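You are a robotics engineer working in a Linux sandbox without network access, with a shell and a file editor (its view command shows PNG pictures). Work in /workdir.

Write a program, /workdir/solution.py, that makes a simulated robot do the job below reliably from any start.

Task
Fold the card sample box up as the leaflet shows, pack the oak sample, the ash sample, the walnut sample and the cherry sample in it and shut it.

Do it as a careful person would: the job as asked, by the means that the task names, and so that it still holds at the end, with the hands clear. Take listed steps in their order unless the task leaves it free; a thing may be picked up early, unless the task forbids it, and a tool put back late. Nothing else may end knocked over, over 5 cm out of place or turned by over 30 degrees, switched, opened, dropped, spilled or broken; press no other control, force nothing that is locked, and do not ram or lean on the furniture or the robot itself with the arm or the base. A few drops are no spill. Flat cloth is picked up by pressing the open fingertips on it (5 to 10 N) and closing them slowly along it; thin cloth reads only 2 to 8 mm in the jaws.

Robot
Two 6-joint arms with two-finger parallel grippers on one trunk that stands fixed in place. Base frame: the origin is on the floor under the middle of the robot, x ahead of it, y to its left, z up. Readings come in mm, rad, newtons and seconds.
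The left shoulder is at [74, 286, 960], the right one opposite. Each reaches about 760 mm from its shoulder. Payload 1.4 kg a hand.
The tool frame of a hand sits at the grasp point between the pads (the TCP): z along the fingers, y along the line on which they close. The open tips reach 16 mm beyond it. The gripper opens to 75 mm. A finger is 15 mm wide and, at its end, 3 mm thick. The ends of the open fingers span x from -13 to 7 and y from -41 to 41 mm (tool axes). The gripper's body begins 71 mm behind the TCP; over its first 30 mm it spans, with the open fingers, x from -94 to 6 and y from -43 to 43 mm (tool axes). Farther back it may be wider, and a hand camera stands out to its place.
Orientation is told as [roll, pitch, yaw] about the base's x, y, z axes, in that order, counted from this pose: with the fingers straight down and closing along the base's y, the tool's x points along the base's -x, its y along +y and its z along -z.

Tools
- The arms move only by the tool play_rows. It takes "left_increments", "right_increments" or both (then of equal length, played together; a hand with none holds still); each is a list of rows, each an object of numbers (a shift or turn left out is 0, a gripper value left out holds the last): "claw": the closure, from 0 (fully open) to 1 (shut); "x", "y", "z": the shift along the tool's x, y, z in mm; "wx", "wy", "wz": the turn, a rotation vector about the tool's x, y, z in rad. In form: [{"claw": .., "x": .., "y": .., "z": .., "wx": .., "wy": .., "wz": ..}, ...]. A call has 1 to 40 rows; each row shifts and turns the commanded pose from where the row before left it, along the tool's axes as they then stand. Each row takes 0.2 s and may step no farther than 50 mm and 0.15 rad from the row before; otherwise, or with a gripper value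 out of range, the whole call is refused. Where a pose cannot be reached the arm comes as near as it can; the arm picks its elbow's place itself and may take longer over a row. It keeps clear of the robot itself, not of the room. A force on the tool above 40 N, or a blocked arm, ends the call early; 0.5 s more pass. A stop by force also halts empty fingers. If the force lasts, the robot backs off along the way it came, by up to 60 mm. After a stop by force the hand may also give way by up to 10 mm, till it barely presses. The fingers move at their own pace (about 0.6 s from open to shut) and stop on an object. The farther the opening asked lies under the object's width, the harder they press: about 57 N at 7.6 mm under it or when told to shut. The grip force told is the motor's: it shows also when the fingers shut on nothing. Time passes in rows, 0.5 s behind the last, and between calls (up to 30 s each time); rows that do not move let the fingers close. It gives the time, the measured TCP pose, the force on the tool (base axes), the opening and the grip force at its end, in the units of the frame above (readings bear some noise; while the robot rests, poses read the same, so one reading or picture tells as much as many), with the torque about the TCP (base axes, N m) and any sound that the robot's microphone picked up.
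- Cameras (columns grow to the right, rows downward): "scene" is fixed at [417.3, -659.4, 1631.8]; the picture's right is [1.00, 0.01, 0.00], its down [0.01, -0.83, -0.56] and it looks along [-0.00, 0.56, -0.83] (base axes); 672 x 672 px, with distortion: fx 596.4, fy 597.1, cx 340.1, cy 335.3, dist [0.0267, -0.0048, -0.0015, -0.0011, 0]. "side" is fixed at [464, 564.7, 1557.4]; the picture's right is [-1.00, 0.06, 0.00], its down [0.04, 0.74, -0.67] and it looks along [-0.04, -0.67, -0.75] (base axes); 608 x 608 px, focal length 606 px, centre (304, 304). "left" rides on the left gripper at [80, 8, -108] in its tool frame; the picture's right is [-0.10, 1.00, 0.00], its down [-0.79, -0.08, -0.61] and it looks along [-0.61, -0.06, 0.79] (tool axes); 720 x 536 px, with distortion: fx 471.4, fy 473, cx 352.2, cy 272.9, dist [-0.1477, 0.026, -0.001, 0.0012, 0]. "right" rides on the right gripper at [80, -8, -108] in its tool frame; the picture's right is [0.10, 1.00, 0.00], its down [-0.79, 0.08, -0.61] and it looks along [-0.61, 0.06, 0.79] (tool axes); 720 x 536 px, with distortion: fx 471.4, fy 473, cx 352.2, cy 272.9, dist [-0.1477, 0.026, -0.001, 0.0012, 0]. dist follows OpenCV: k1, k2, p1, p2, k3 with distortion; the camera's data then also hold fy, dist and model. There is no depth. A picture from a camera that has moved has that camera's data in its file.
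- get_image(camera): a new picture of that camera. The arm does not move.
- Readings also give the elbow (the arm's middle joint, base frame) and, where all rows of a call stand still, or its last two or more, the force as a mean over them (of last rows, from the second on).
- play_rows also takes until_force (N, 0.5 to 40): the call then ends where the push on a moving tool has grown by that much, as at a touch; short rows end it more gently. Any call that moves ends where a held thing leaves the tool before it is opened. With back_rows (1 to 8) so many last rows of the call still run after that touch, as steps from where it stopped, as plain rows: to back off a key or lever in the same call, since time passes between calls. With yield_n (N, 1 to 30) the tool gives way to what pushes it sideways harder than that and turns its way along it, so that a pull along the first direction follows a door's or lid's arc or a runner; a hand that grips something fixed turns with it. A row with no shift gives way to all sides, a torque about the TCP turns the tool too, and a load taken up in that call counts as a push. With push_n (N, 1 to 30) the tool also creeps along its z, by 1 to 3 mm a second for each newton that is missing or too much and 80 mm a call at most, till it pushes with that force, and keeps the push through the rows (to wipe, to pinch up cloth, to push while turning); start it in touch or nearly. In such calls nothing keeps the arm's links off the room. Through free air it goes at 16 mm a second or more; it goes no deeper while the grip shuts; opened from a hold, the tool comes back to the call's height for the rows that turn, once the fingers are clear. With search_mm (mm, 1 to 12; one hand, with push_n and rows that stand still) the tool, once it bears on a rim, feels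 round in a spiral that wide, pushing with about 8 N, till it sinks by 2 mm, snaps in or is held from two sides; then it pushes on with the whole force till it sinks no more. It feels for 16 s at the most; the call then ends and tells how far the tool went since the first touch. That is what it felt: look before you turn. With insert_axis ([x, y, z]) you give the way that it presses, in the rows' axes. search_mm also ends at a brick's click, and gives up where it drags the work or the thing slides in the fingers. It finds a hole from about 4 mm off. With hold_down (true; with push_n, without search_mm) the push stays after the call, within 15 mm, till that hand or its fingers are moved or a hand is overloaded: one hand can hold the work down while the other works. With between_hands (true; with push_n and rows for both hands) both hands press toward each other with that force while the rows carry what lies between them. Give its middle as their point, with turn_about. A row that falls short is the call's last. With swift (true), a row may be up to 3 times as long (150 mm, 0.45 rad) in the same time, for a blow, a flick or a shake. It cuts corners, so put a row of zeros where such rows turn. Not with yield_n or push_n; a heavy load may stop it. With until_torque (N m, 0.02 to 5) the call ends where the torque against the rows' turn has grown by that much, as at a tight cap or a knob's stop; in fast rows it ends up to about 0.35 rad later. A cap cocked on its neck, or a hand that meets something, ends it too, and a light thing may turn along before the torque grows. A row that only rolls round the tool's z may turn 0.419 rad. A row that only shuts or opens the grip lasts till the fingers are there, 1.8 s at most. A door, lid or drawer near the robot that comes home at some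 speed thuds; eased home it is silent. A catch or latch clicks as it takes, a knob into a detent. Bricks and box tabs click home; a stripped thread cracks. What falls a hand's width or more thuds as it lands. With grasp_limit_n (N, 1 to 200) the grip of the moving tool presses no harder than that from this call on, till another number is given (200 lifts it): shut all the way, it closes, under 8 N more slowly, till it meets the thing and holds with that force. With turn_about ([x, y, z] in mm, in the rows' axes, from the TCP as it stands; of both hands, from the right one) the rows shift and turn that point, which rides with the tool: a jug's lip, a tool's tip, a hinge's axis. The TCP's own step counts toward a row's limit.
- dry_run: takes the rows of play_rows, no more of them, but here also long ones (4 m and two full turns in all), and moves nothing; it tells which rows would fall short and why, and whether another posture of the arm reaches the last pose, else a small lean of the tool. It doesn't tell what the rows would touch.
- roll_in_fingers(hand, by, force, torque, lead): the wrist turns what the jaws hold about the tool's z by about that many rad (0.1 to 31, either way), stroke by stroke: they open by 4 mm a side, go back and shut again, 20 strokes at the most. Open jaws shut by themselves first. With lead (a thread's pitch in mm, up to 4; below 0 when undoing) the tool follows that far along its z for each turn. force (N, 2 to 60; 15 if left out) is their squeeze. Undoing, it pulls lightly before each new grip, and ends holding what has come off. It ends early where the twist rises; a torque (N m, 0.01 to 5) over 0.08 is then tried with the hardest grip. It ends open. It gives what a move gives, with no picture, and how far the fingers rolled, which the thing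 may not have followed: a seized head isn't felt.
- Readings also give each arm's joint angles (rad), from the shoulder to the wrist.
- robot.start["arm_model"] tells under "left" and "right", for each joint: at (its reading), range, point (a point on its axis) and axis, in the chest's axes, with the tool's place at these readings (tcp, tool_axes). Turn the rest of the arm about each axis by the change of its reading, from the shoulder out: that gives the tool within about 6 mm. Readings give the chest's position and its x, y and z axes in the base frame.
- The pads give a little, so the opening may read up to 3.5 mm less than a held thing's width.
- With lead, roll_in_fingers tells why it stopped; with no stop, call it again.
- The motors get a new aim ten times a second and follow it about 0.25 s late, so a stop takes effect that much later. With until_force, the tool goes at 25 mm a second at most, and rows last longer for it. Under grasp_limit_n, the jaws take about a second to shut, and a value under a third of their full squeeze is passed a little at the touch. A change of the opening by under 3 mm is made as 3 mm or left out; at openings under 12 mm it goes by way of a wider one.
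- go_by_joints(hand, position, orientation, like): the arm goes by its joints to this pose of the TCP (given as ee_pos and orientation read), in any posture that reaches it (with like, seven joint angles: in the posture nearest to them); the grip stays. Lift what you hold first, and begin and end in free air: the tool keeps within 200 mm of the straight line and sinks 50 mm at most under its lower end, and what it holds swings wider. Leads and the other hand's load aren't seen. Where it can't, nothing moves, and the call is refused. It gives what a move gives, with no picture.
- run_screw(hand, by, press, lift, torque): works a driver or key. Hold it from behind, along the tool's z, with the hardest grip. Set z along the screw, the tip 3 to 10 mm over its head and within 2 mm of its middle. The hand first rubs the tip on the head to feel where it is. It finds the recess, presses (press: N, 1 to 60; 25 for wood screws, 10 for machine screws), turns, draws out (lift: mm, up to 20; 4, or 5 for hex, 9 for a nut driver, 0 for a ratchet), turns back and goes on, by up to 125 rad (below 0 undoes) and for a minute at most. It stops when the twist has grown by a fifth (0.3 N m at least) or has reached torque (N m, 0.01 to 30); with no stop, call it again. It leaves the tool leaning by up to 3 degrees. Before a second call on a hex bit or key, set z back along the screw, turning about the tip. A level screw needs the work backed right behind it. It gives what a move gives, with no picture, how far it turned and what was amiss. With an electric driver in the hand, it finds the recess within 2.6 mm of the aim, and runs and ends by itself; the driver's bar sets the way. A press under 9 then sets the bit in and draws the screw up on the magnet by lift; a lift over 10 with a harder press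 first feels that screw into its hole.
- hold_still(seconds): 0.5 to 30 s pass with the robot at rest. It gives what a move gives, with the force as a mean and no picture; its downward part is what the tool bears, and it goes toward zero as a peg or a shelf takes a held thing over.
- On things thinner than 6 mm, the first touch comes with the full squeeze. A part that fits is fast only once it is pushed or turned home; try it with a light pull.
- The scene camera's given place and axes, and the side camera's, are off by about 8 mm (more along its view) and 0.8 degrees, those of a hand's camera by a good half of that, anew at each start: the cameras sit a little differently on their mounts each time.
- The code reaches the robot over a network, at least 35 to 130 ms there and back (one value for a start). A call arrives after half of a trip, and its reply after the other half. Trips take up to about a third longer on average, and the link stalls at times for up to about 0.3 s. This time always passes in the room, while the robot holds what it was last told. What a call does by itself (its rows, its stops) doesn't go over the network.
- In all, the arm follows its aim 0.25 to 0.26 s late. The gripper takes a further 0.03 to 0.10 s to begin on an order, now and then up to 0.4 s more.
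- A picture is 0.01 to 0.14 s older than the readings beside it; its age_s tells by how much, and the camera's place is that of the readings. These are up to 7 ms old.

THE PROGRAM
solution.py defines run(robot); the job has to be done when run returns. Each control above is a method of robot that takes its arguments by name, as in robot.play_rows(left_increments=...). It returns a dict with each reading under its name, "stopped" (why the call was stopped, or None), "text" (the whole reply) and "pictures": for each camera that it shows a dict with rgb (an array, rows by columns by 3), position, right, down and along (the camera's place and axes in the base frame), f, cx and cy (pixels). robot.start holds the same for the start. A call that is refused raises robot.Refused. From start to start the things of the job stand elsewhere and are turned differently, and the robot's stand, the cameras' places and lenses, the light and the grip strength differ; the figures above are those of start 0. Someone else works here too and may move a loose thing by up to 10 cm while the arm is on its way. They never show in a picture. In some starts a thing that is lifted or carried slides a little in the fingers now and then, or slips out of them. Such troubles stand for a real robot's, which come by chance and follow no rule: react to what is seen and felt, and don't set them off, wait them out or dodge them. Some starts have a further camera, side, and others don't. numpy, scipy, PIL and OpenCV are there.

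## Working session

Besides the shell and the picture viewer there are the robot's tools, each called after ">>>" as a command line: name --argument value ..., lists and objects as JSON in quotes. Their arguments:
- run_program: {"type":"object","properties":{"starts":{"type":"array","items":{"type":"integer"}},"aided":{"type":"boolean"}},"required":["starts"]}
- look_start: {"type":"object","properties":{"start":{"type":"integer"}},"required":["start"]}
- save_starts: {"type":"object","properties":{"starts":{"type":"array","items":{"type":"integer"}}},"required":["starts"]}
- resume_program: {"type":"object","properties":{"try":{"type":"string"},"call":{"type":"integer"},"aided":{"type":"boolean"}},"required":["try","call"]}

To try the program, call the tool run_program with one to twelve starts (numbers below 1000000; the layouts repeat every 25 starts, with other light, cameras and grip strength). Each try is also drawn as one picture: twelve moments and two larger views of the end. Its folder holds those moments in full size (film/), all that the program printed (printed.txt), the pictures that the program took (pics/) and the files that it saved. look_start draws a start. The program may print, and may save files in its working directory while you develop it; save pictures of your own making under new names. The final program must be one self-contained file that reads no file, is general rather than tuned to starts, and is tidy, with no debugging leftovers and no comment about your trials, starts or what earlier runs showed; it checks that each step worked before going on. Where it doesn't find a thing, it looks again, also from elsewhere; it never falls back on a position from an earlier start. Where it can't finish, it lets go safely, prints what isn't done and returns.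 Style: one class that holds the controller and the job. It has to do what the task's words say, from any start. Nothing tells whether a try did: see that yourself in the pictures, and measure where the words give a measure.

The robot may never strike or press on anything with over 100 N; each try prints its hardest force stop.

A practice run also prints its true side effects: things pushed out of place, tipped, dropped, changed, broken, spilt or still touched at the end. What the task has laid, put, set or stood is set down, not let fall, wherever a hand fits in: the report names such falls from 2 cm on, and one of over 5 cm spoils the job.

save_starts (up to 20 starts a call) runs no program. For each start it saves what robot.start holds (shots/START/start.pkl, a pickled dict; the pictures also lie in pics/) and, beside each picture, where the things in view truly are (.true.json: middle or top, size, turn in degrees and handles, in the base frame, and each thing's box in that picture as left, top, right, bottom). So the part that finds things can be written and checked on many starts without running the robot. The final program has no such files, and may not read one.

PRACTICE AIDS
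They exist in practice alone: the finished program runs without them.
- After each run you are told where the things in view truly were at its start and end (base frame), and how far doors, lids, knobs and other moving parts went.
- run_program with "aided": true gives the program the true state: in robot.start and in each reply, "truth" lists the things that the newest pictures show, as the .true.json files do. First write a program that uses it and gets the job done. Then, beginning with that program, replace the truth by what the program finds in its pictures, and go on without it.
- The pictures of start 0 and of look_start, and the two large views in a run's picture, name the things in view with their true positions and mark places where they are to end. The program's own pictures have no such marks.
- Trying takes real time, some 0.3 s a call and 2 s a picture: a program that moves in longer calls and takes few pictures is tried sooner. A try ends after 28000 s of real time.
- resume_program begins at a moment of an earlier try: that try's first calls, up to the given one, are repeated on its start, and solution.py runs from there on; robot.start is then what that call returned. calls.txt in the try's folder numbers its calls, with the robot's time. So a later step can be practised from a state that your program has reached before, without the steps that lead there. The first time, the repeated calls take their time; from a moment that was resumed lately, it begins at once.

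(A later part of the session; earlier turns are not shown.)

```bash
cd /workdir && ls && ls src && cat build.sh && cat src/1_head.py
```

```text
__pycache__
build.sh
cal1.py
cal2.py
core.py
dev.py
fake.py
final.py
fit0.py
fit1.py
geo0.py
id1.py
job.py
last.py
lib.py
model.py
mont.py
o1.py
o2.py
o3.py
opt.py
pics
reach.py
rect0.py
rect1.py
runs
shots
solution.py
src
start0
t1.py
t2.py
tr.py
tr.sh
v
1_head.py
2_arm.py
3_sight.py
4_calib.py
cd /workdir && cat src/[0-9]_*.py > final.py
"""Fold the card sample box, pack the four wood samples in it and shut it.

The flat blank is the yardstick: both arms and all cameras are calibrated against its outline.
It is then slid to a place that both hands reach, and a hinged model of it is fitted to new
pictures after every fold.  Folds are planned in the box frame: origin under the middle of the
base, u across and away from the robot, v toward the lid, z up.  Lengths are mm, forces N, and
fold and lean angles degrees.
"""
import re
from collections import namedtuple
from types import SimpleNamespace

import cv2
import numpy as np
from scipy.ndimage import gaussian_filter1d, map_coordinates, uniform_filter1d
from scipy.optimize import least_squares
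from scipy.spatial import ConvexHull
from scipy.spatial.transform import Rotation

U, V, UP = np.eye(3)
ZERO = np.zeros(3)
HANDS = ('left', 'right')
TABLE = 740.0

# The arms: moving joints, their stiffness (N m/rad) and friction (rad), and points of the hand.
JOINTS = [0, 1, 3, 4, 5, 6]
STIFFNESS = np.array([80, 80, 80, 10, 10, 10.0])
FRICTION = np.array([5, 15, 8, 11, 11, 10]) * 1e-3
NEUTRAL = np.array([0, 0.7, 1.5, 0.8, 1.57, 0])
FINGERS_DOWN = np.diag([-1.0, 1, -1])
TIP = np.array([0, 0, 16.0])
PALM = np.array([-94, 0, -71.0])
CAMERA = np.array([89, 0, -120.0])
WRIST = np.array([-44, 0, -167.0])
TRUNK_PLATE = (140, 830)

# An arm's errors: joint offsets, sag per N m, shift and turn of its camera and of its base.
ERROR_MEAN = np.r_[np.zeros(6), 0, 0.001, 0.003, 0.009, 0.012, 0.001, np.zeros(12)]
ERROR_SPREAD = np.r_[[0.04] * 6, [0.004] * 6, [4] * 3, [0.01] * 3, [8] * 3, [0.01] * 3]

CARD = 3.0
SAMPLE = np.array([58.0, 44.0, 17.0])
SLOTS = [(38, -23), (-38, -23), (38, 30), (-38, 30)]
SIDES = {1: 'far', -1: 'near'}

Panel = namedtuple('Panel', 'parent pivot axis outline')
Way = namedtuple('Way', 'pose gap force at free', defaults=(None, ZERO, TIP, ()))
Way.__doc__ = """A true pose of the TCP, the jaw opening, and the force to apply at the tool point `at`.
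Along the directions in `free` the force counts and the place does not."""


def blank_panels():
    """The panels of the blank, parents first, each with its hinge and its outline when flat."""
    def across(half):
        return half + [(-u, v) for u, v in reversed(half)]

    panels = {'base': Panel(None, (0, 0), U, across([(91.6, -76.6), (91.6, 76.6)]))}
    for name, parent, hinge, half in [
            ('front wall', 'base', -76.6, [(91.5, -124.5), (91.5, -76.6)]),
            ('wall top', 'front wall', -124.5, [(88.6, -131.4), (88.6, -124.5)]),
            ('inner wall', 'wall top', -131.4, [(32, -177.4), (34, -180.3), (66, -180.3), (68, -177.4),
                                                (85.7, -177.4), (88.6, -131.4)]),
            ('back wall', 'base', 76.6, [(91.5, 76.6), (91.5, 124.5)]),
            ('lid', 'back wall', 124.5, [(87, 124.5), (87, 267.6)]),
            ('flap', 'lid', 267.6, [(82.5, 267.6), (70.3, 308.3)])]:
        panels[name] = Panel(parent, (0, hinge), np.sign(hinge) * U, across(half))
    for sign, side in SIDES.items():
        for name, parent, pivot, axis, outline in [
                ('side', 'base', (91.6 * sign, 0), -sign * V,
                 [(91.6, -73.2), (139.4, -73.2), (139.4, 73.2), (91.6, 73.2)]),
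                ('front ear', side + ' side', (0, -73.2), -U,
                 [(94.8, -73.2), (94.8, -133.1), (128, -133.1), (137.6, -112.5), (137.6, -73.2)]),
                ('back ear', side + ' side', (0, 73.2), U,
                 [(94.8, 73.2), (137.6, 73.2), (137.6, 108.5), (128.3, 129), (94.8, 129)]),
                ('wing', 'lid', (87 * sign, 0), -sign * V,
                 [(87, 130), (101, 135.6), (112, 148), (120, 161.5), (127, 176), (127, 246), (87, 262)])]:
            panels[f'{side} {name}'] = Panel(parent, pivot, axis, [(sign * u, v) for u, v in outline[::sign]])
    return panels


PANELS = blank_panels()
HINGES = list(PANELS)[1:]


def sin(degrees):
    return np.sin(np.radians(degrees))


def cos(degrees):
    return np.cos(np.radians(degrees))


def size(vector):
    return np.linalg.norm(vector, axis=-1)


def unit(vector):
    return np.asarray(vector) / (size(vector)[..., None] + 1e-12)


def heading(degrees):
    return np.array([cos(degrees), sin(degrees), 0])


def rotation(vector):
    return cv2.Rodrigues(np.asarray(vector, float))[0]


def turn_of(matrix):
    return Rotation.from_matrix(matrix).as_rotvec()


def frame(axes=np.eye(3), origin=ZERO):
    matrix = np.eye(4)
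    matrix[:3, :3], matrix[:3, 3] = axes, origin
    return matrix


def frame_of(axes, origin):
    """The nearest rigid frame to three rounded axes."""
    left, _, right = np.linalg.svd(np.array(axes).T)
    return frame(left @ right, origin)


def nudge(six):
    return frame(rotation(six[3:]), six[:3])


def difference(first, second):
    """Shift and turn from one frame to another, in the axes of the first."""
    change = invert(first) @ second
    return np.r_[change[:3, 3], turn_of(change[:3, :3])]


def invert(pose):
    return frame(pose[:3, :3].T, -pose[:3, :3].T @ pose[:3, 3])


def carry(pose, points):
    return np.asarray(points, float) @ pose[:3, :3].T + pose[:3, 3]


def hinge_turn(point, axis, angle):
    turn = rotation(axis * angle)
    return frame(turn, point - turn @ point)


def tool_pose(point, along, camera_side, at=TIP):
    """The pose with the tool point `at` on `point` and the fingers pointing `along`."""
    z = unit(along)
    x = unit(camera_side - z * (z @ camera_side))
    axes = np.c_[x, np.cross(z, x), z]
    return frame(axes, point - axes @ at)


def thickness(depth):
    """How thick a finger is at this distance from its tip."""
    return np.interp(depth, [0, 26, 50, 63], [2.4, 7, 16.5, 22])


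def panel_frames(angles):
    """Where the hinge angles put each panel, in the box frame."""
    frames = {'base': np.eye(4)}
    for name in HINGES:
        parent, pivot, axis, _ = PANELS[name]
        frames[name] = frames[parent] @ hinge_turn(np.r_[pivot, CARD / 2], axis, np.radians(angles.get(name, 0)))
    return frames


def slab(outline):
    """A panel's corners, its bounding planes, and points along its rim with their outward normals."""
    outline = np.array(outline, float)
    corners = np.array([(u, v, z) for u, v in outline for z in (0, CARD)])
    points, normals = [], []
    for start, end in zip(outline, np.roll(outline, -1, 0)):
        length, along = size(end - start), unit(end - start)
        count = int(length / 5) if length > 8 else 0
        points += [np.r_[start + along * length * (i + 0.5) / count, 0] for i in range(count)]
        normals += [(along[1], -along[0], 0)] * count
    planes = np.unique(ConvexHull(corners).equations.round(5), axis=0)
    return SimpleNamespace(corners=corners, planes=planes, points=np.array(points), normals=np.array(normals))


SLABS = {name: slab(panel.outline) for name, panel in PANELS.items()}


def blend(first, second, part):
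    turn = rotation(part * turn_of(first.pose[:3, :3].T @ second.pose[:3, :3]))
    origin, force, at = (a + (b - a) * part for a, b in (
        (first.pose[:3, 3], second.pose[:3, 3]), (first.force, second.force), (first.at, second.at)))
    return Way(frame(first.pose[:3, :3] @ turn, origin), second.gap, force, at, second.free)


def raised(way, height=0):
    """The same way point higher up and without its force."""
    return Way(frame(origin=height * UP) @ way.pose, way.gap, at=way.at)


class BoxPacker:
    """The controller of both arms, the sight of the cameras, and the job itself."""

    def __init__(self, robot):
        self.robot = robot
        self.reading = robot.start
        self.arms = {hand: self.read_arm(hand) for hand in HANDS}
        for hand in HANDS:
            self.resync(hand)
        self.fixed_cameras = {name: np.eye(4) for name in robot.start['pictures'] if name not in HANDS}
        self.table_colour = {}
        self.sightings = []
        self.views = []
        self.mirror = 1
        self.place = np.zeros(3)
        self.angles = dict.fromkeys(HINGES, 0.0)
        self.locked = set()
        self.table_edge = 0.0
        self.holding = None
        self.samples = []
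        self.packed = {}
        self.doing = 'looking for the box'
```

```bash
cd /workdir && cat src/2_arm.py
```

```text
    # ------------------------------------------------------------------ the arms

    def read_arm(self, hand):
        start = self.robot.start
        model = start['arm_model'][hand]
        chest = frame_of(start['chest axes'], start['chest position'])
        return SimpleNamespace(
            zero=np.array(model['at'])[JOINTS], limits=np.array(model['range'])[JOINTS].T,
            points=carry(chest, model['point'])[JOINTS], axes=unit(model['axis'])[JOINTS] @ chest[:3, :3].T,
            tool=chest @ frame_of(model['tool_axes'], model['tcp']), error=ERROR_MEAN.copy())

    def chain(self, hand, joints):
        """The tool's pose, and a point and the direction of each joint's axis."""
        arm, pose, points, axes = self.arms[hand], np.eye(4), [], []
        for point, axis, angle in zip(arm.points, arm.axes, joints - arm.zero):
            points.append(carry(pose, point))
            axes.append(pose[:3, :3] @ axis)
            pose = pose @ hinge_turn(point, axis, angle)
        return pose @ arm.tool, np.array(points), np.array(axes)

    def jacobian(self, hand, joints, at=ZERO):
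        pose, points, axes = self.chain(hand, joints)
        return pose, np.r_[np.cross(axes, carry(pose, at) - points).T, axes.T]

    def gravity(self, hand, joints):
        """The torque of the arm's own weight about each joint."""
        pose, points, axes = self.chain(hand, joints)
        centres = np.r_[(points[1:4] + points[2:5]) / 2, [points[4], carry(pose, [-40, 0, -100])]]
        weights = -9.81e-3 * np.outer([1.2, 0.9, 0.45, 0.4, 0.7], UP)
        moments = np.cross(centres - points[:, None], weights) @ axes[..., None]
        return np.triu(moments[..., 0], -1).sum(1)

    def read_pose(self, hand):
        turn = Rotation.from_euler('xyz', self.reading[hand + '_orientation']).as_matrix()
        return frame(turn @ FINGERS_DOWN, self.reading[hand + '_ee_pos'])

    def read_joints(self, hand):
        """The joint readings, sharpened by the finer reading of the tool's place."""
        joints = np.array(self.reading[hand + '_joint angles'])[JOINTS]
        pose, jacobian = self.jacobian(hand, joints)
        shift, miss = jacobian[:3], self.reading[hand + '_ee_pos'] - pose[:3, 3]
        return joints + shift.T @ np.linalg.solve(shift @ shift.T + 1e4 * np.eye(3), miss)

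    def read_gap(self, hand):
        return self.reading[hand + '_finger_gap']

    def corrected(self, hand, joints, torque, error):
        """Where the tool truly is at these joint readings, under these torques."""
        return nudge(error[18:]) @ self.chain(hand, joints + error[:6] + error[6:12] * torque)[0]

    def true_pose(self, hand):
        arm, joints = self.arms[hand], self.read_joints(hand)
        lag = arm.sent_joints - joints
        load = STIFFNESS * (lag - np.clip(lag, -FRICTION, FRICTION))
        return self.corrected(hand, joints, self.gravity(hand, joints) - 0.7 * load, arm.error)

    def solve(self, hand, way, seed=NEUTRAL, slack=25):
        """Joint readings and torques for a way point.  At a joint's limit the tool leans instead."""
        arm = self.arms[hand]
        goal = invert(nudge(arm.error[18:])) @ way.pose
        low = arm.limits[0] + [0.1, 0.1, 0.45, 0.1, 0.15, 0.1] + arm.error[:6]
        high = arm.limits[1] - [0.1, 0.1, 0.1, 0.08, 0.15, 0.1] + arm.error[:6]
        joints, weights = seed + arm.error[:6], np.array([1, 1, 1, 25, 25, 25])
        for _ in range(80):
            pose, jacobian = self.jacobian(hand, joints, way.at)
            miss = np.r_[carry(goal, way.at) - carry(pose, way.at), turn_of(goal[:3, :3] @ pose[:3, :3].T)]
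            movable = np.ones(6, bool)
            for _ in range(3):
                scaled = jacobian * weights[:, None] * movable
                step = np.linalg.solve(scaled.T @ scaled + 4 * np.eye(6), scaled.T @ (miss * weights))
                blocked = (joints <= low) & (step < 0) | (joints >= high) & (step > 0)
                if not blocked.any():
                    break
                movable &= ~blocked
            joints = np.clip(joints + step / max(1, 4 * abs(step).max()), low, high)
            if abs(step).max() < 1e-4:
                break
        if size(miss[:3]) > 2 or np.degrees(size(miss[3:])) > slack:
            raise RuntimeError(f'a pose is out of reach of the {hand} hand')
        torque = jacobian[:3].T @ way.force / 1000
        return joints - arm.error[:6] - arm.error[6:12] * (self.gravity(hand, joints) - 0.7 * torque), torque

    def reaches(self, hand, way, slack=3):
        """Whether the hand can take this pose, with its camera and wrist clear of trunk and table."""
        for point, radius in ((CAMERA, 20), (WRIST, 62)):
            x, _, z = carry(way.pose, point)
            if size(np.maximum(np.subtract((x, z), TRUNK_PLATE), 0)) < radius + 42 or z < TABLE + radius + 4:
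                return False
        try:
            self.solve(hand, way, slack=slack)
        except RuntimeError:
            return False
        return True

    def resync(self, hand):
        """Plan on from where the hand is; after a stop the robot does the same."""
        arm = self.arms[hand]
        arm.sent_pose = self.read_pose(hand)
        arm.sent_joints = arm.wanted = self.read_joints(hand)
        arm.way, arm.extra, arm.rubbing = Way(self.true_pose(hand)), np.zeros(3), np.zeros(6)

    def anchor(self, hand):
        """In free air, give the hand an absolute command for the relative rows to start from."""
        pose, joints = self.read_pose(hand), self.read_joints(hand)
        self.reading = self.robot.go_by_joints(
            hand=hand, position=list(pose[:3, 3]), orientation=list(self.reading[hand + '_orientation']),
            like=list(self.reading[hand + '_joint angles']))
        self.resync(hand)
        self.arms[hand].sent_pose, self.arms[hand].sent_joints = pose, joints

    def aim(self, ways):
        """Joint commands that lead the soft joints by their friction and by the wanted force."""
        aims = {}
        for hand, way in ways.items():
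            arm = self.arms[hand]
            joints, torque = self.solve(hand, way._replace(force=way.force + arm.extra), arm.wanted)
            arm.rubbing = np.clip(arm.rubbing + (joints - arm.wanted) / 0.003, -1, 1)
            arm.wanted, arm.way = joints, way
            lead = torque / STIFFNESS
            lead /= max(1, abs(lead).max() / 0.29)
            command = joints + lead + FRICTION * arm.rubbing
            aims[hand] = np.clip(command, arm.limits[0] + 0.01, arm.limits[1] - 0.01), way.gap
        return aims

    def rows_to(self, aims):
        """The rows that take each hand's command to its aim."""
        steps = [difference(self.arms[hand].sent_pose, self.chain(hand, joints)[0])
                 for hand, (joints, _) in aims.items()]
        count = max(int(max(size(step[:3]) / 45, size(step[3:]) / 0.135)) + 1 for step in steps)
        rows = {hand: [] for hand in aims}
        for hand, (goal, gap) in aims.items():
            arm = self.arms[hand]
            for joints in np.linspace(arm.sent_joints, goal, count + 1)[1:]:
                pose = self.chain(hand, joints)[0]
                row = dict(zip(('x', 'y', 'z', 'wx', 'wy', 'wz'), difference(arm.sent_pose, pose).round(6).tolist()))
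                if gap is not None:
                    row['claw'] = float(np.clip(1 - gap / 75, 0, 1))
                rows[hand].append(row)
                arm.sent_pose, arm.sent_joints = pose, joints
        return rows

    def send(self, plan, **options):
        """Play a list of aims.  Card that slides out of the jaws is no reason to stop; all else is."""
        done = 0
        while done < len(plan):
            rows, origins = {hand: [] for hand in plan[0]}, []
            while done < len(plan) and len(origins) < 32:
                for hand, more in self.rows_to(plan[done]).items():
                    rows[hand] += more
                origins += [done] * len(more)
                done += 1
            self.reading = self.robot.play_rows(**{hand + '_increments': rows[hand] for hand in rows}, **options)
            stopped = self.reading['stopped'] or next((key for key in self.reading if 'out of reach' in key), '')
            if 'left the tool' in stopped:
                done = origins[int(re.search(r'row (\d+)', stopped).group(1)) - 1]
                for hand in rows:
                    arm = self.arms[hand]
                    arm.sent_pose, arm.sent_joints = self.read_pose(hand), self.read_joints(hand)
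            elif stopped:
                raise RuntimeError(stopped)

    def path(self, ways, step, turn, force_step):
        """Straight, even steps of all the hands through their lists of way points."""
        ways = {hand: way if isinstance(way, list) else [way] for hand, way in ways.items()}
        starts = {hand: self.arms[hand].way for hand in ways}
        for index in range(max(map(len, ways.values()))):
            goals = {hand: way[min(index, len(way) - 1)] for hand, way in ways.items()}
            count = 1
            for hand, goal in goals.items():
                change = difference(starts[hand].pose, goal.pose)
                count = max(count, size(change[:3]) / step, size(change[3:]) / turn,
                            size(goal.force - starts[hand].force) / force_step)
            for part in np.linspace(0, 1, int(np.ceil(count - 1e-6)) + 1)[1:]:
                yield {hand: blend(starts[hand], goal, part) for hand, goal in goals.items()}
            starts = goals

    def move(self, ways, step=25, turn=0.1, **options):
        """Go through the way points without looking at the readings on the way."""
        for hand in ways:
            arm = self.arms[hand]
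            arm.way, arm.extra = arm.way._replace(force=arm.way.force + arm.extra), np.zeros(3)
        self.send([self.aim(ways) for ways in self.path(ways, step, turn, 4)], **options)

    def swing(self, ways):
        """Go between high poses by the joints, so that no wrist turns the long way round."""
        starts = {hand: self.arms[hand].wanted for hand in ways}
        goals = {hand: self.solve(hand, way)[0] for hand, way in ways.items()}
        count = int(max((abs(goals[hand] - starts[hand]) / [1, 1, 1, 2, 2, 2]).max() for hand in ways) / 0.06) + 1
        route = {hand: [] for hand in ways}
        for hand, way in ways.items():
            ends = [carry(end.pose, TIP)[2] for end in (self.arms[hand].way, way)]
            for joints, level in zip(np.linspace(starts[hand], goals[hand], count + 1), np.linspace(*ends, count + 1)):
                pose = self.corrected(hand, joints, self.gravity(hand, joints), self.arms[hand].error)
                route[hand].append(raised(Way(pose, way.gap), max(0, level - carry(pose, TIP)[2])))
        self.move({hand: route[hand][1:] + [way] for hand, way in ways.items()}, step=45, turn=0.2)

    def correct(self, hand, limit):
        """Add to the hand's force what it takes to bring its working point home; tell the miss."""
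        arm = self.arms[hand]
        miss = carry(arm.way.pose, arm.way.at) - carry(self.true_pose(hand), arm.way.at)
        lever = self.jacobian(hand, self.read_joints(hand), arm.way.at)[1][:3] / 1000
        held = np.eye(3) - sum(np.outer(direction, direction) for direction in arm.way.free)
        force = held @ (arm.extra + 0.7 * np.linalg.solve(lever / STIFFNESS @ lever.T, held @ miss / 1000))
        arm.extra = force / max(1, size(force) / limit)
        return size(held @ miss)

    def servo(self, ways, step=6, settle=3, limit=10, blind=None):
        """Go through the way points in short calls, correcting all hands but `blind` after each."""
        def advance(goals):
            self.send([self.aim(goals)])
            return max(self.correct(hand, limit) for hand in goals if hand != blind)

        for goals in self.path(ways, step, 0.06, 6):
            miss = advance(goals)
        for _ in range(settle):
            if miss > 1.5:
                miss = advance(goals)

    def back_off(self):
        """After a stop: ease the jaws off the card, draw the fingers out and lift both hands."""
        self.holding = None
        for hand in HANDS:
            self.resync(hand)
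        for hand in HANDS:
            way = self.arms[hand].way
            if self.carries(hand):
                self.set_down(hand)
            elif carry(way.pose, TIP)[2] < TABLE + 170:
                gap = self.read_gap(hand)
                eased = way._replace(gap=min(75, gap + 14) if gap > 2 else 0)
                drawn = eased._replace(pose=way.pose @ frame(origin=-50 * UP))
                self.move({hand: [eased] * 3 + [drawn, raised(drawn, 50)]}, grasp_limit_n=200)
        for hand in HANDS:
            self.anchor(hand)
```

```bash
cd /workdir && cat src/3_sight.py src/4_calib.py
```

```text
    # ------------------------------------------------------------------ pictures

    def photo(self, camera):
        """A new picture with the best known pose of its camera, and maps of what its pixels show."""
        lens = self.robot.get_image(camera=camera)['pictures'][camera]
        view = SimpleNamespace(camera=camera, lens=lens)
        view.told = frame_of([lens['right'], lens['down'], lens['along']], lens['position'])
        if camera in HANDS:
            view.joints = self.read_joints(camera)
            view.torque = self.gravity(camera, view.joints)
            view.mount = invert(self.chain(camera, view.joints)[0]) @ view.told
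        view.pose = self.camera_pose(view)
        self.read_colours(view)
        return view

    def camera_pose(self, view, error=None):
        if view.camera not in HANDS:
            return view.told @ self.fixed_cameras[view.camera]
        error = self.arms[view.camera].error if error is None else error
        return self.corrected(view.camera, view.joints, view.torque, error) @ view.mount @ nudge(error[12:18])

    def read_colours(self, view):
        """Card and table are both brown, but card is yellower, in light and in shade alike."""
        red, green, blue = np.log(cv2.GaussianBlur(view.lens['rgb'].astype(np.float32), (0, 0), 0.9) + 3).transpose(2, 0, 1)
        colour = np.dstack([2 * green - red - blue, red - blue, green])
        if view.camera not in self.table_colour:
            pixels = self.top_down(view, colour, self.grid((450, 0), (130, 520), 6)).reshape(-1, 3)
            brown = pixels[(pixels[:, 1] > 0.3) & (pixels[:, 2] > 3.6)]
            self.table_colour[view.camera] = np.median(brown[brown[:, 0] < np.percentile(brown[:, 0], 15) + 0.11], 0)
        view.colour = colour - self.table_colour[view.camera]
        yellow, warmth, light = view.colour.transpose(2, 0, 1)
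        view.brown = np.clip((warmth + 0.3) / 0.15, 0, 1) * np.clip((light + 1.7) / 0.4, 0, 1)
        view.card = view.brown * np.clip((yellow - 0.095) / 0.08, -1, 1)

    @staticmethod
    def project(view, points, pose=None):
        lens = view.lens
        x, y, z = np.moveaxis(carry(invert(view.pose if pose is None else pose), points), -1, 0)
        x, y = x / np.maximum(z, 1), y / np.maximum(z, 1)
        k1, k2, p1, p2, k3 = lens.get('dist', np.zeros(5))
        r2 = np.minimum(x * x + y * y, 2)
        scale = 1 + r2 * (k1 + r2 * (k2 + r2 * k3))
        column = x * scale + 2 * p1 * x * y + p2 * (r2 + 2 * x * x)
        row = y * scale + 2 * p2 * x * y + p1 * (r2 + 2 * y * y)
        return np.stack([lens['f'] * column + lens['cx'], lens.get('fy', lens['f']) * row + lens['cy']], -1)

    @staticmethod
    def grid(centre, reach, step, height=0):
        """Points of a level plane over the table, x along the rows and y along the columns."""
        x, y = (middle + step * np.arange(-(half // step), half // step + 1) for middle, half in zip(centre, reach))
        return np.stack(np.meshgrid(x, y, [TABLE + height], indexing='ij'), -1)[:, :, 0]

    def top_down(self, view, image, grid):
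        pixels = self.project(view, grid).astype(np.float32)
        return cv2.remap(image.astype(np.float32), pixels[..., 0], pixels[..., 1], cv2.INTER_LINEAR)

    # ------------------------------------------------------------------ seeing the box

    def box_frame(self, place=None):
        """The box frame for a place (x, y, heading of the lid); it is left-handed with the lid on the right."""
        x, y, lid = self.place if place is None else place
        return frame(np.c_[self.mirror * heading(lid - 90), heading(lid), UP], (x, y, TABLE))

    def posed(self, place, angles):
        box = self.box_frame(place)
        return {name: box @ panel for name, panel in panel_frames(angles).items()}

    def locate(self, views, centre, reach, headings):
        """Search the table for the box's silhouette; give the best place and how much of it is borne out."""
        step, half = 4, 360
        grid = self.grid(centre, np.add(reach, half), step)
        maps = [self.top_down(view, view.card, grid) for view in views]
        best = (-np.inf, None)
        for lid in headings:
            panels, score, area = self.posed((*centre, lid), self.angles), 0, 0
            for view, card in zip(views, maps):
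                eye, shape = view.pose[:3, 3], np.zeros((2 * half // step + 1,) * 2, np.uint8)
                for name, pose in panels.items():
                    rays = carry(pose, SLABS[name].corners) - eye
                    shadow = eye + rays * (TABLE - eye[2]) / np.minimum(rays[:, 2:], -20)
                    cells = ((shadow[:, :2] - centre + half) / step)[:, ::-1]
                    cv2.fillConvexPoly(shape, cv2.convexHull(np.int32(cells * 16)), 1, shift=4)
                border = cv2.dilate(shape, np.ones((7, 7))) - shape
                score = score + cv2.matchTemplate(card, np.float32(shape) - border, cv2.TM_CCORR)
                area += shape.sum() + border.sum()
            row, column = np.unravel_index(score.argmax(), score.shape)
            if score.max() / area > best[0]:
                best = score.max() / area, np.r_[grid[row + half // step, column + half // step, :2], lid]
        return best[1], best[0]

    @staticmethod
    def first_hits(panels, eye, rays, owners):
        """How far each ray goes till it meets a panel other than its own."""
        nearest = np.full(len(rays), np.inf)
        for index, (name, pose) in enumerate(panels.items()):
            planes = SLABS[name].planes
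            slope = rays @ (pose[:3, :3] @ planes[:, :3].T) + 1e-9
            reach = -(planes[:, :3] @ carry(invert(pose), eye) + planes[:, 3]) / slope
            enter, leave = np.where(slope < 0, reach, 0).max(1), np.where(slope > 0, reach, np.inf).min(1)
            nearest = np.where((enter < leave) & (owners != index), np.minimum(nearest, enter), nearest)
        return nearest

    def contours(self, view, panels, names):
        """Points on the rims of these panels that the view shows, against other card or against the room."""
        eye, parts = view.pose[:3, 3], []
        for index, (name, pose) in enumerate(panels.items()):
            if name in names:
                local, normals = SLABS[name].points.copy(), SLABS[name].normals
                to_eye = carry(invert(pose), eye) - local
                local[:, 2] = CARD * ((to_eye[:, 2] > 0) ^ ((to_eye * normals).sum(1) > 0))
                outward = unit(np.cross(np.cross(UP, normals), to_eye))
                outward *= np.sign((outward * (normals + UP * (local[:, 2:] - CARD / 2))).sum(1))[:, None]
                parts.append((np.full(len(local), index), local, carry(pose, local), outward @ pose[:3, :3].T))
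        owners, local, points, outward = map(np.concatenate, zip(*parts))
        rays = unit(np.r_[points + 4.5 * outward, points - outward] - eye)
        outside, inside = self.first_hits(panels, eye, rays, np.tile(owners, 2)).reshape(2, -1) - size(points - eye)
        pixels = self.project(view, points)
        across = self.project(view, points + outward) - pixels
        seen = (outside > 12) & (inside > -5) & (pixels > 4).all(1) & (pixels < np.subtract(view.card.shape[::-1], 5)).all(1)
        seen &= unit(points - eye) @ view.pose[:3, 2] > 0.7
        return SimpleNamespace(owners=owners[seen], local=local[seen], pixels=pixels[seen], normals=unit(across[seen]),
                               scale=size(across[seen]), outer=np.isinf(outside[seen]))

    @staticmethod
    def find_edges(view, rim, reach):
        """Across each contour point, the offset (px) and the strength (0 to 1) of the best edge within reach."""
        spacing = max(0.5, reach / 30)
        offsets = spacing * np.arange(-int(reach / spacing) - 8, int(reach / spacing) + 9)
        lines = rim.pixels[:, None] + offsets[:, None] * rim.normals[:, None]
        card, yellow, light = (map_coordinates(image, [lines[..., 1], lines[..., 0]], order=1, mode='nearest')
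                               for image in (view.card, view.colour[..., 0], view.colour[..., 2]))
        mean, glow = uniform_filter1d(card, 7), np.exp(light)
        inner, outer = np.roll(mean, 5, 1), np.roll(mean, -5, 1)
        fall = -gaussian_filter1d(yellow * glow, 1.5, order=1) * 36 * (inner > 0.3) * (outer < 0.3)
        shade = abs(gaussian_filter1d(light, 1.5, order=1)) * 9 * (np.minimum(inner, outer) > 0.1)
        glow = np.median(glow[:, :len(offsets) // 2], 1)[:, None]
        strength = np.where(rim.outer[:, None], fall / glow, shade)[:, 7:-7]
        rated = np.tanh(strength) * (1 - 0.4 * abs(offsets[7:-7]) / reach)
        peaks = (strength[:, 1:-1] >= strength[:, :-2]) & (strength[:, 1:-1] >= strength[:, 2:])
        rows, best = np.arange(len(lines)), (rated[:, 1:-1] * peaks).argmax(1)
        before, top, after = (strength[rows, best + shift] for shift in range(3))
        fine = np.clip((before - after) / (2 * (before - 2 * top + after) - 1e-9), -0.5, 0.5)
        return offsets[8:-8][best] + spacing * fine, np.clip(top, 0, 1) * peaks[rows, best]

    def fit(self, views, reaches, place_spread, camera_spread, hinges=(), names=PANELS):
        """Fit the box's place, these hinges and the views' poses to the edges, searching ever nearer.

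        Gives the share of the outline that the pictures bear out, and how sure the last view's pose is.
        """
        hinges, poses = list(hinges), [view.pose for view in views]
        start = np.r_[self.place, [self.angles[name] for name in hinges]]
        spread = np.concatenate([place_spread, [6] * len(hinges)] + [camera_spread(view) for view in views])
        change, count = np.zeros(len(spread)), len(start)

        def model(change):
            values = start + change[:count]
            return self.posed(values[:3], {**self.angles, **dict(zip(hinges, values[3:]))})

        for reach in reaches:
            panels = model(change)
            varied = [np.array(list(model(change + 0.01 * row).values())) for row in np.eye(len(change))[:count]]
            slopes, offsets, weights, outer = [], [], [], []
            for index, view in enumerate(views):
                rim = self.contours(view, panels, names)
                offset, strength = self.find_edges(view, rim, reach)
                points = [np.einsum('nij,nj->ni', frames[rim.owners, :3, :3], rim.local) + frames[rim.owners, :3, 3]
                          for frames in varied + [np.array(list(panels.values()))]]
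                moved = [(self.project(view, points[i]) - rim.pixels) / 0.01 for i in range(count)]
                moved += [np.zeros_like(rim.pixels)] * 6 * index
                moved += [(self.project(view, points[-1], view.pose @ nudge(1e-4 * row)) - rim.pixels) / 1e-4
                          for row in np.eye(6)]
                moved += [np.zeros_like(rim.pixels)] * 6 * (len(views) - 1 - index)
                slopes.append((np.array(moved) * rim.normals).sum(-1).T)
                offsets.append(offset)
                weights.append(strength * (strength > 0.3) * np.where(rim.outer, 1, 0.3))
                outer.append(rim.outer & (abs(view.card[tuple(np.int32(rim.pixels[:, ::-1] - 3 * rim.normals[:, ::-1]).T)]) > 0.4))
            slope, offset, weight, outer = map(np.concatenate, (slopes, offsets, weights, outer))
            prior, step = (max(reach, 2) / 2 / spread) ** 2, np.zeros(len(change))
            for sharpness in np.linspace(1, 4, 8):
                trust = weight / (1 + (sharpness * (offset - slope @ step) / max(reach, 4)) ** 2) ** 2
                information = (slope.T * trust) @ slope + np.diag(prior)
                step = np.linalg.solve(information, (slope.T * trust) @ offset - prior * change)
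            change += step
            for index, view in enumerate(views):
                view.pose = poses[index] @ nudge(change[count + 6 * index:][:6])
        self.place = (start + change[:count])[:3]
        self.angles.update(zip(hinges, (start + change[:count])[3:]))
        agreeing = outer & (weight > 0) & (abs(offset - slope @ step) < 1.5)
        return agreeing.sum() / max(outer.sum(), 60), np.linalg.inv(information)[-6:, -6:]

    # ------------------------------------------------------------------ calibration

    def register(self, view, rough):
        """Correct a view's pose by the flat blank; tell how surely, or None if it shows too little of it."""
        place = self.place
        if rough:
            seems, _ = self.locate([view], place[:2], (72, 72), place[2] + np.arange(-9, 10, 3))
            view.pose = self.box_frame() @ invert(self.box_frame(seems)) @ view.pose
        share, doubt = self.fit([view], (30, 20, 12, 8, 5, 3, 2, 2), [1e-3] * 3, lambda _: [12] * 3 + [0.04] * 3)
        self.place = place
        return doubt if share > 0.65 else None

    def calibrate(self):
        """Find the arms' errors, and the blank's places, that best explain all sightings of the blank."""
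        places = {sighting.round: sighting.place for sighting in self.sightings}
        guess = np.concatenate([self.arms[hand].error for hand in HANDS] + list(places.values()))
        floor = np.diag([0.6] * 3 + [0.002] * 3) ** 2
        whiteners = [np.linalg.cholesky(np.linalg.inv(sighting.doubt + floor)).T for sighting in self.sightings]

        def unpack(values):
            return dict(zip(HANDS, values[:48].reshape(2, 24))), dict(zip(places, values[48:].reshape(-1, 3)))

        def misses(values):
            errors, found = unpack(values)
            parts = [(error - ERROR_MEAN) / ERROR_SPREAD for error in errors.values()]
            parts += [(found[key] - places[key]) / (15, 15, 2) for key in places]
            for sighting, whitener in zip(self.sightings, whiteners):
                expected = self.camera_pose(sighting.view, errors[sighting.view.camera])
                parts.append(whitener @ difference(self.box_frame(found[sighting.round]) @ sighting.seen, expected))
            return np.concatenate(parts)

        scale = np.r_[ERROR_SPREAD, ERROR_SPREAD, np.tile((15, 15, 2), len(places))]
        errors, found = unpack(least_squares(misses, guess, loss='soft_l1', f_scale=2, x_scale=scale, ftol=1e-3).x)
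        for hand in HANDS:
            self.arms[hand].error = errors[hand]
            self.arms[hand].way = Way(self.true_pose(hand), self.arms[hand].way.gap)
        for sighting in self.sightings:
            sighting.place = self.place = found[sighting.round]
            sighting.view.pose = self.box_frame() @ sighting.seen
```

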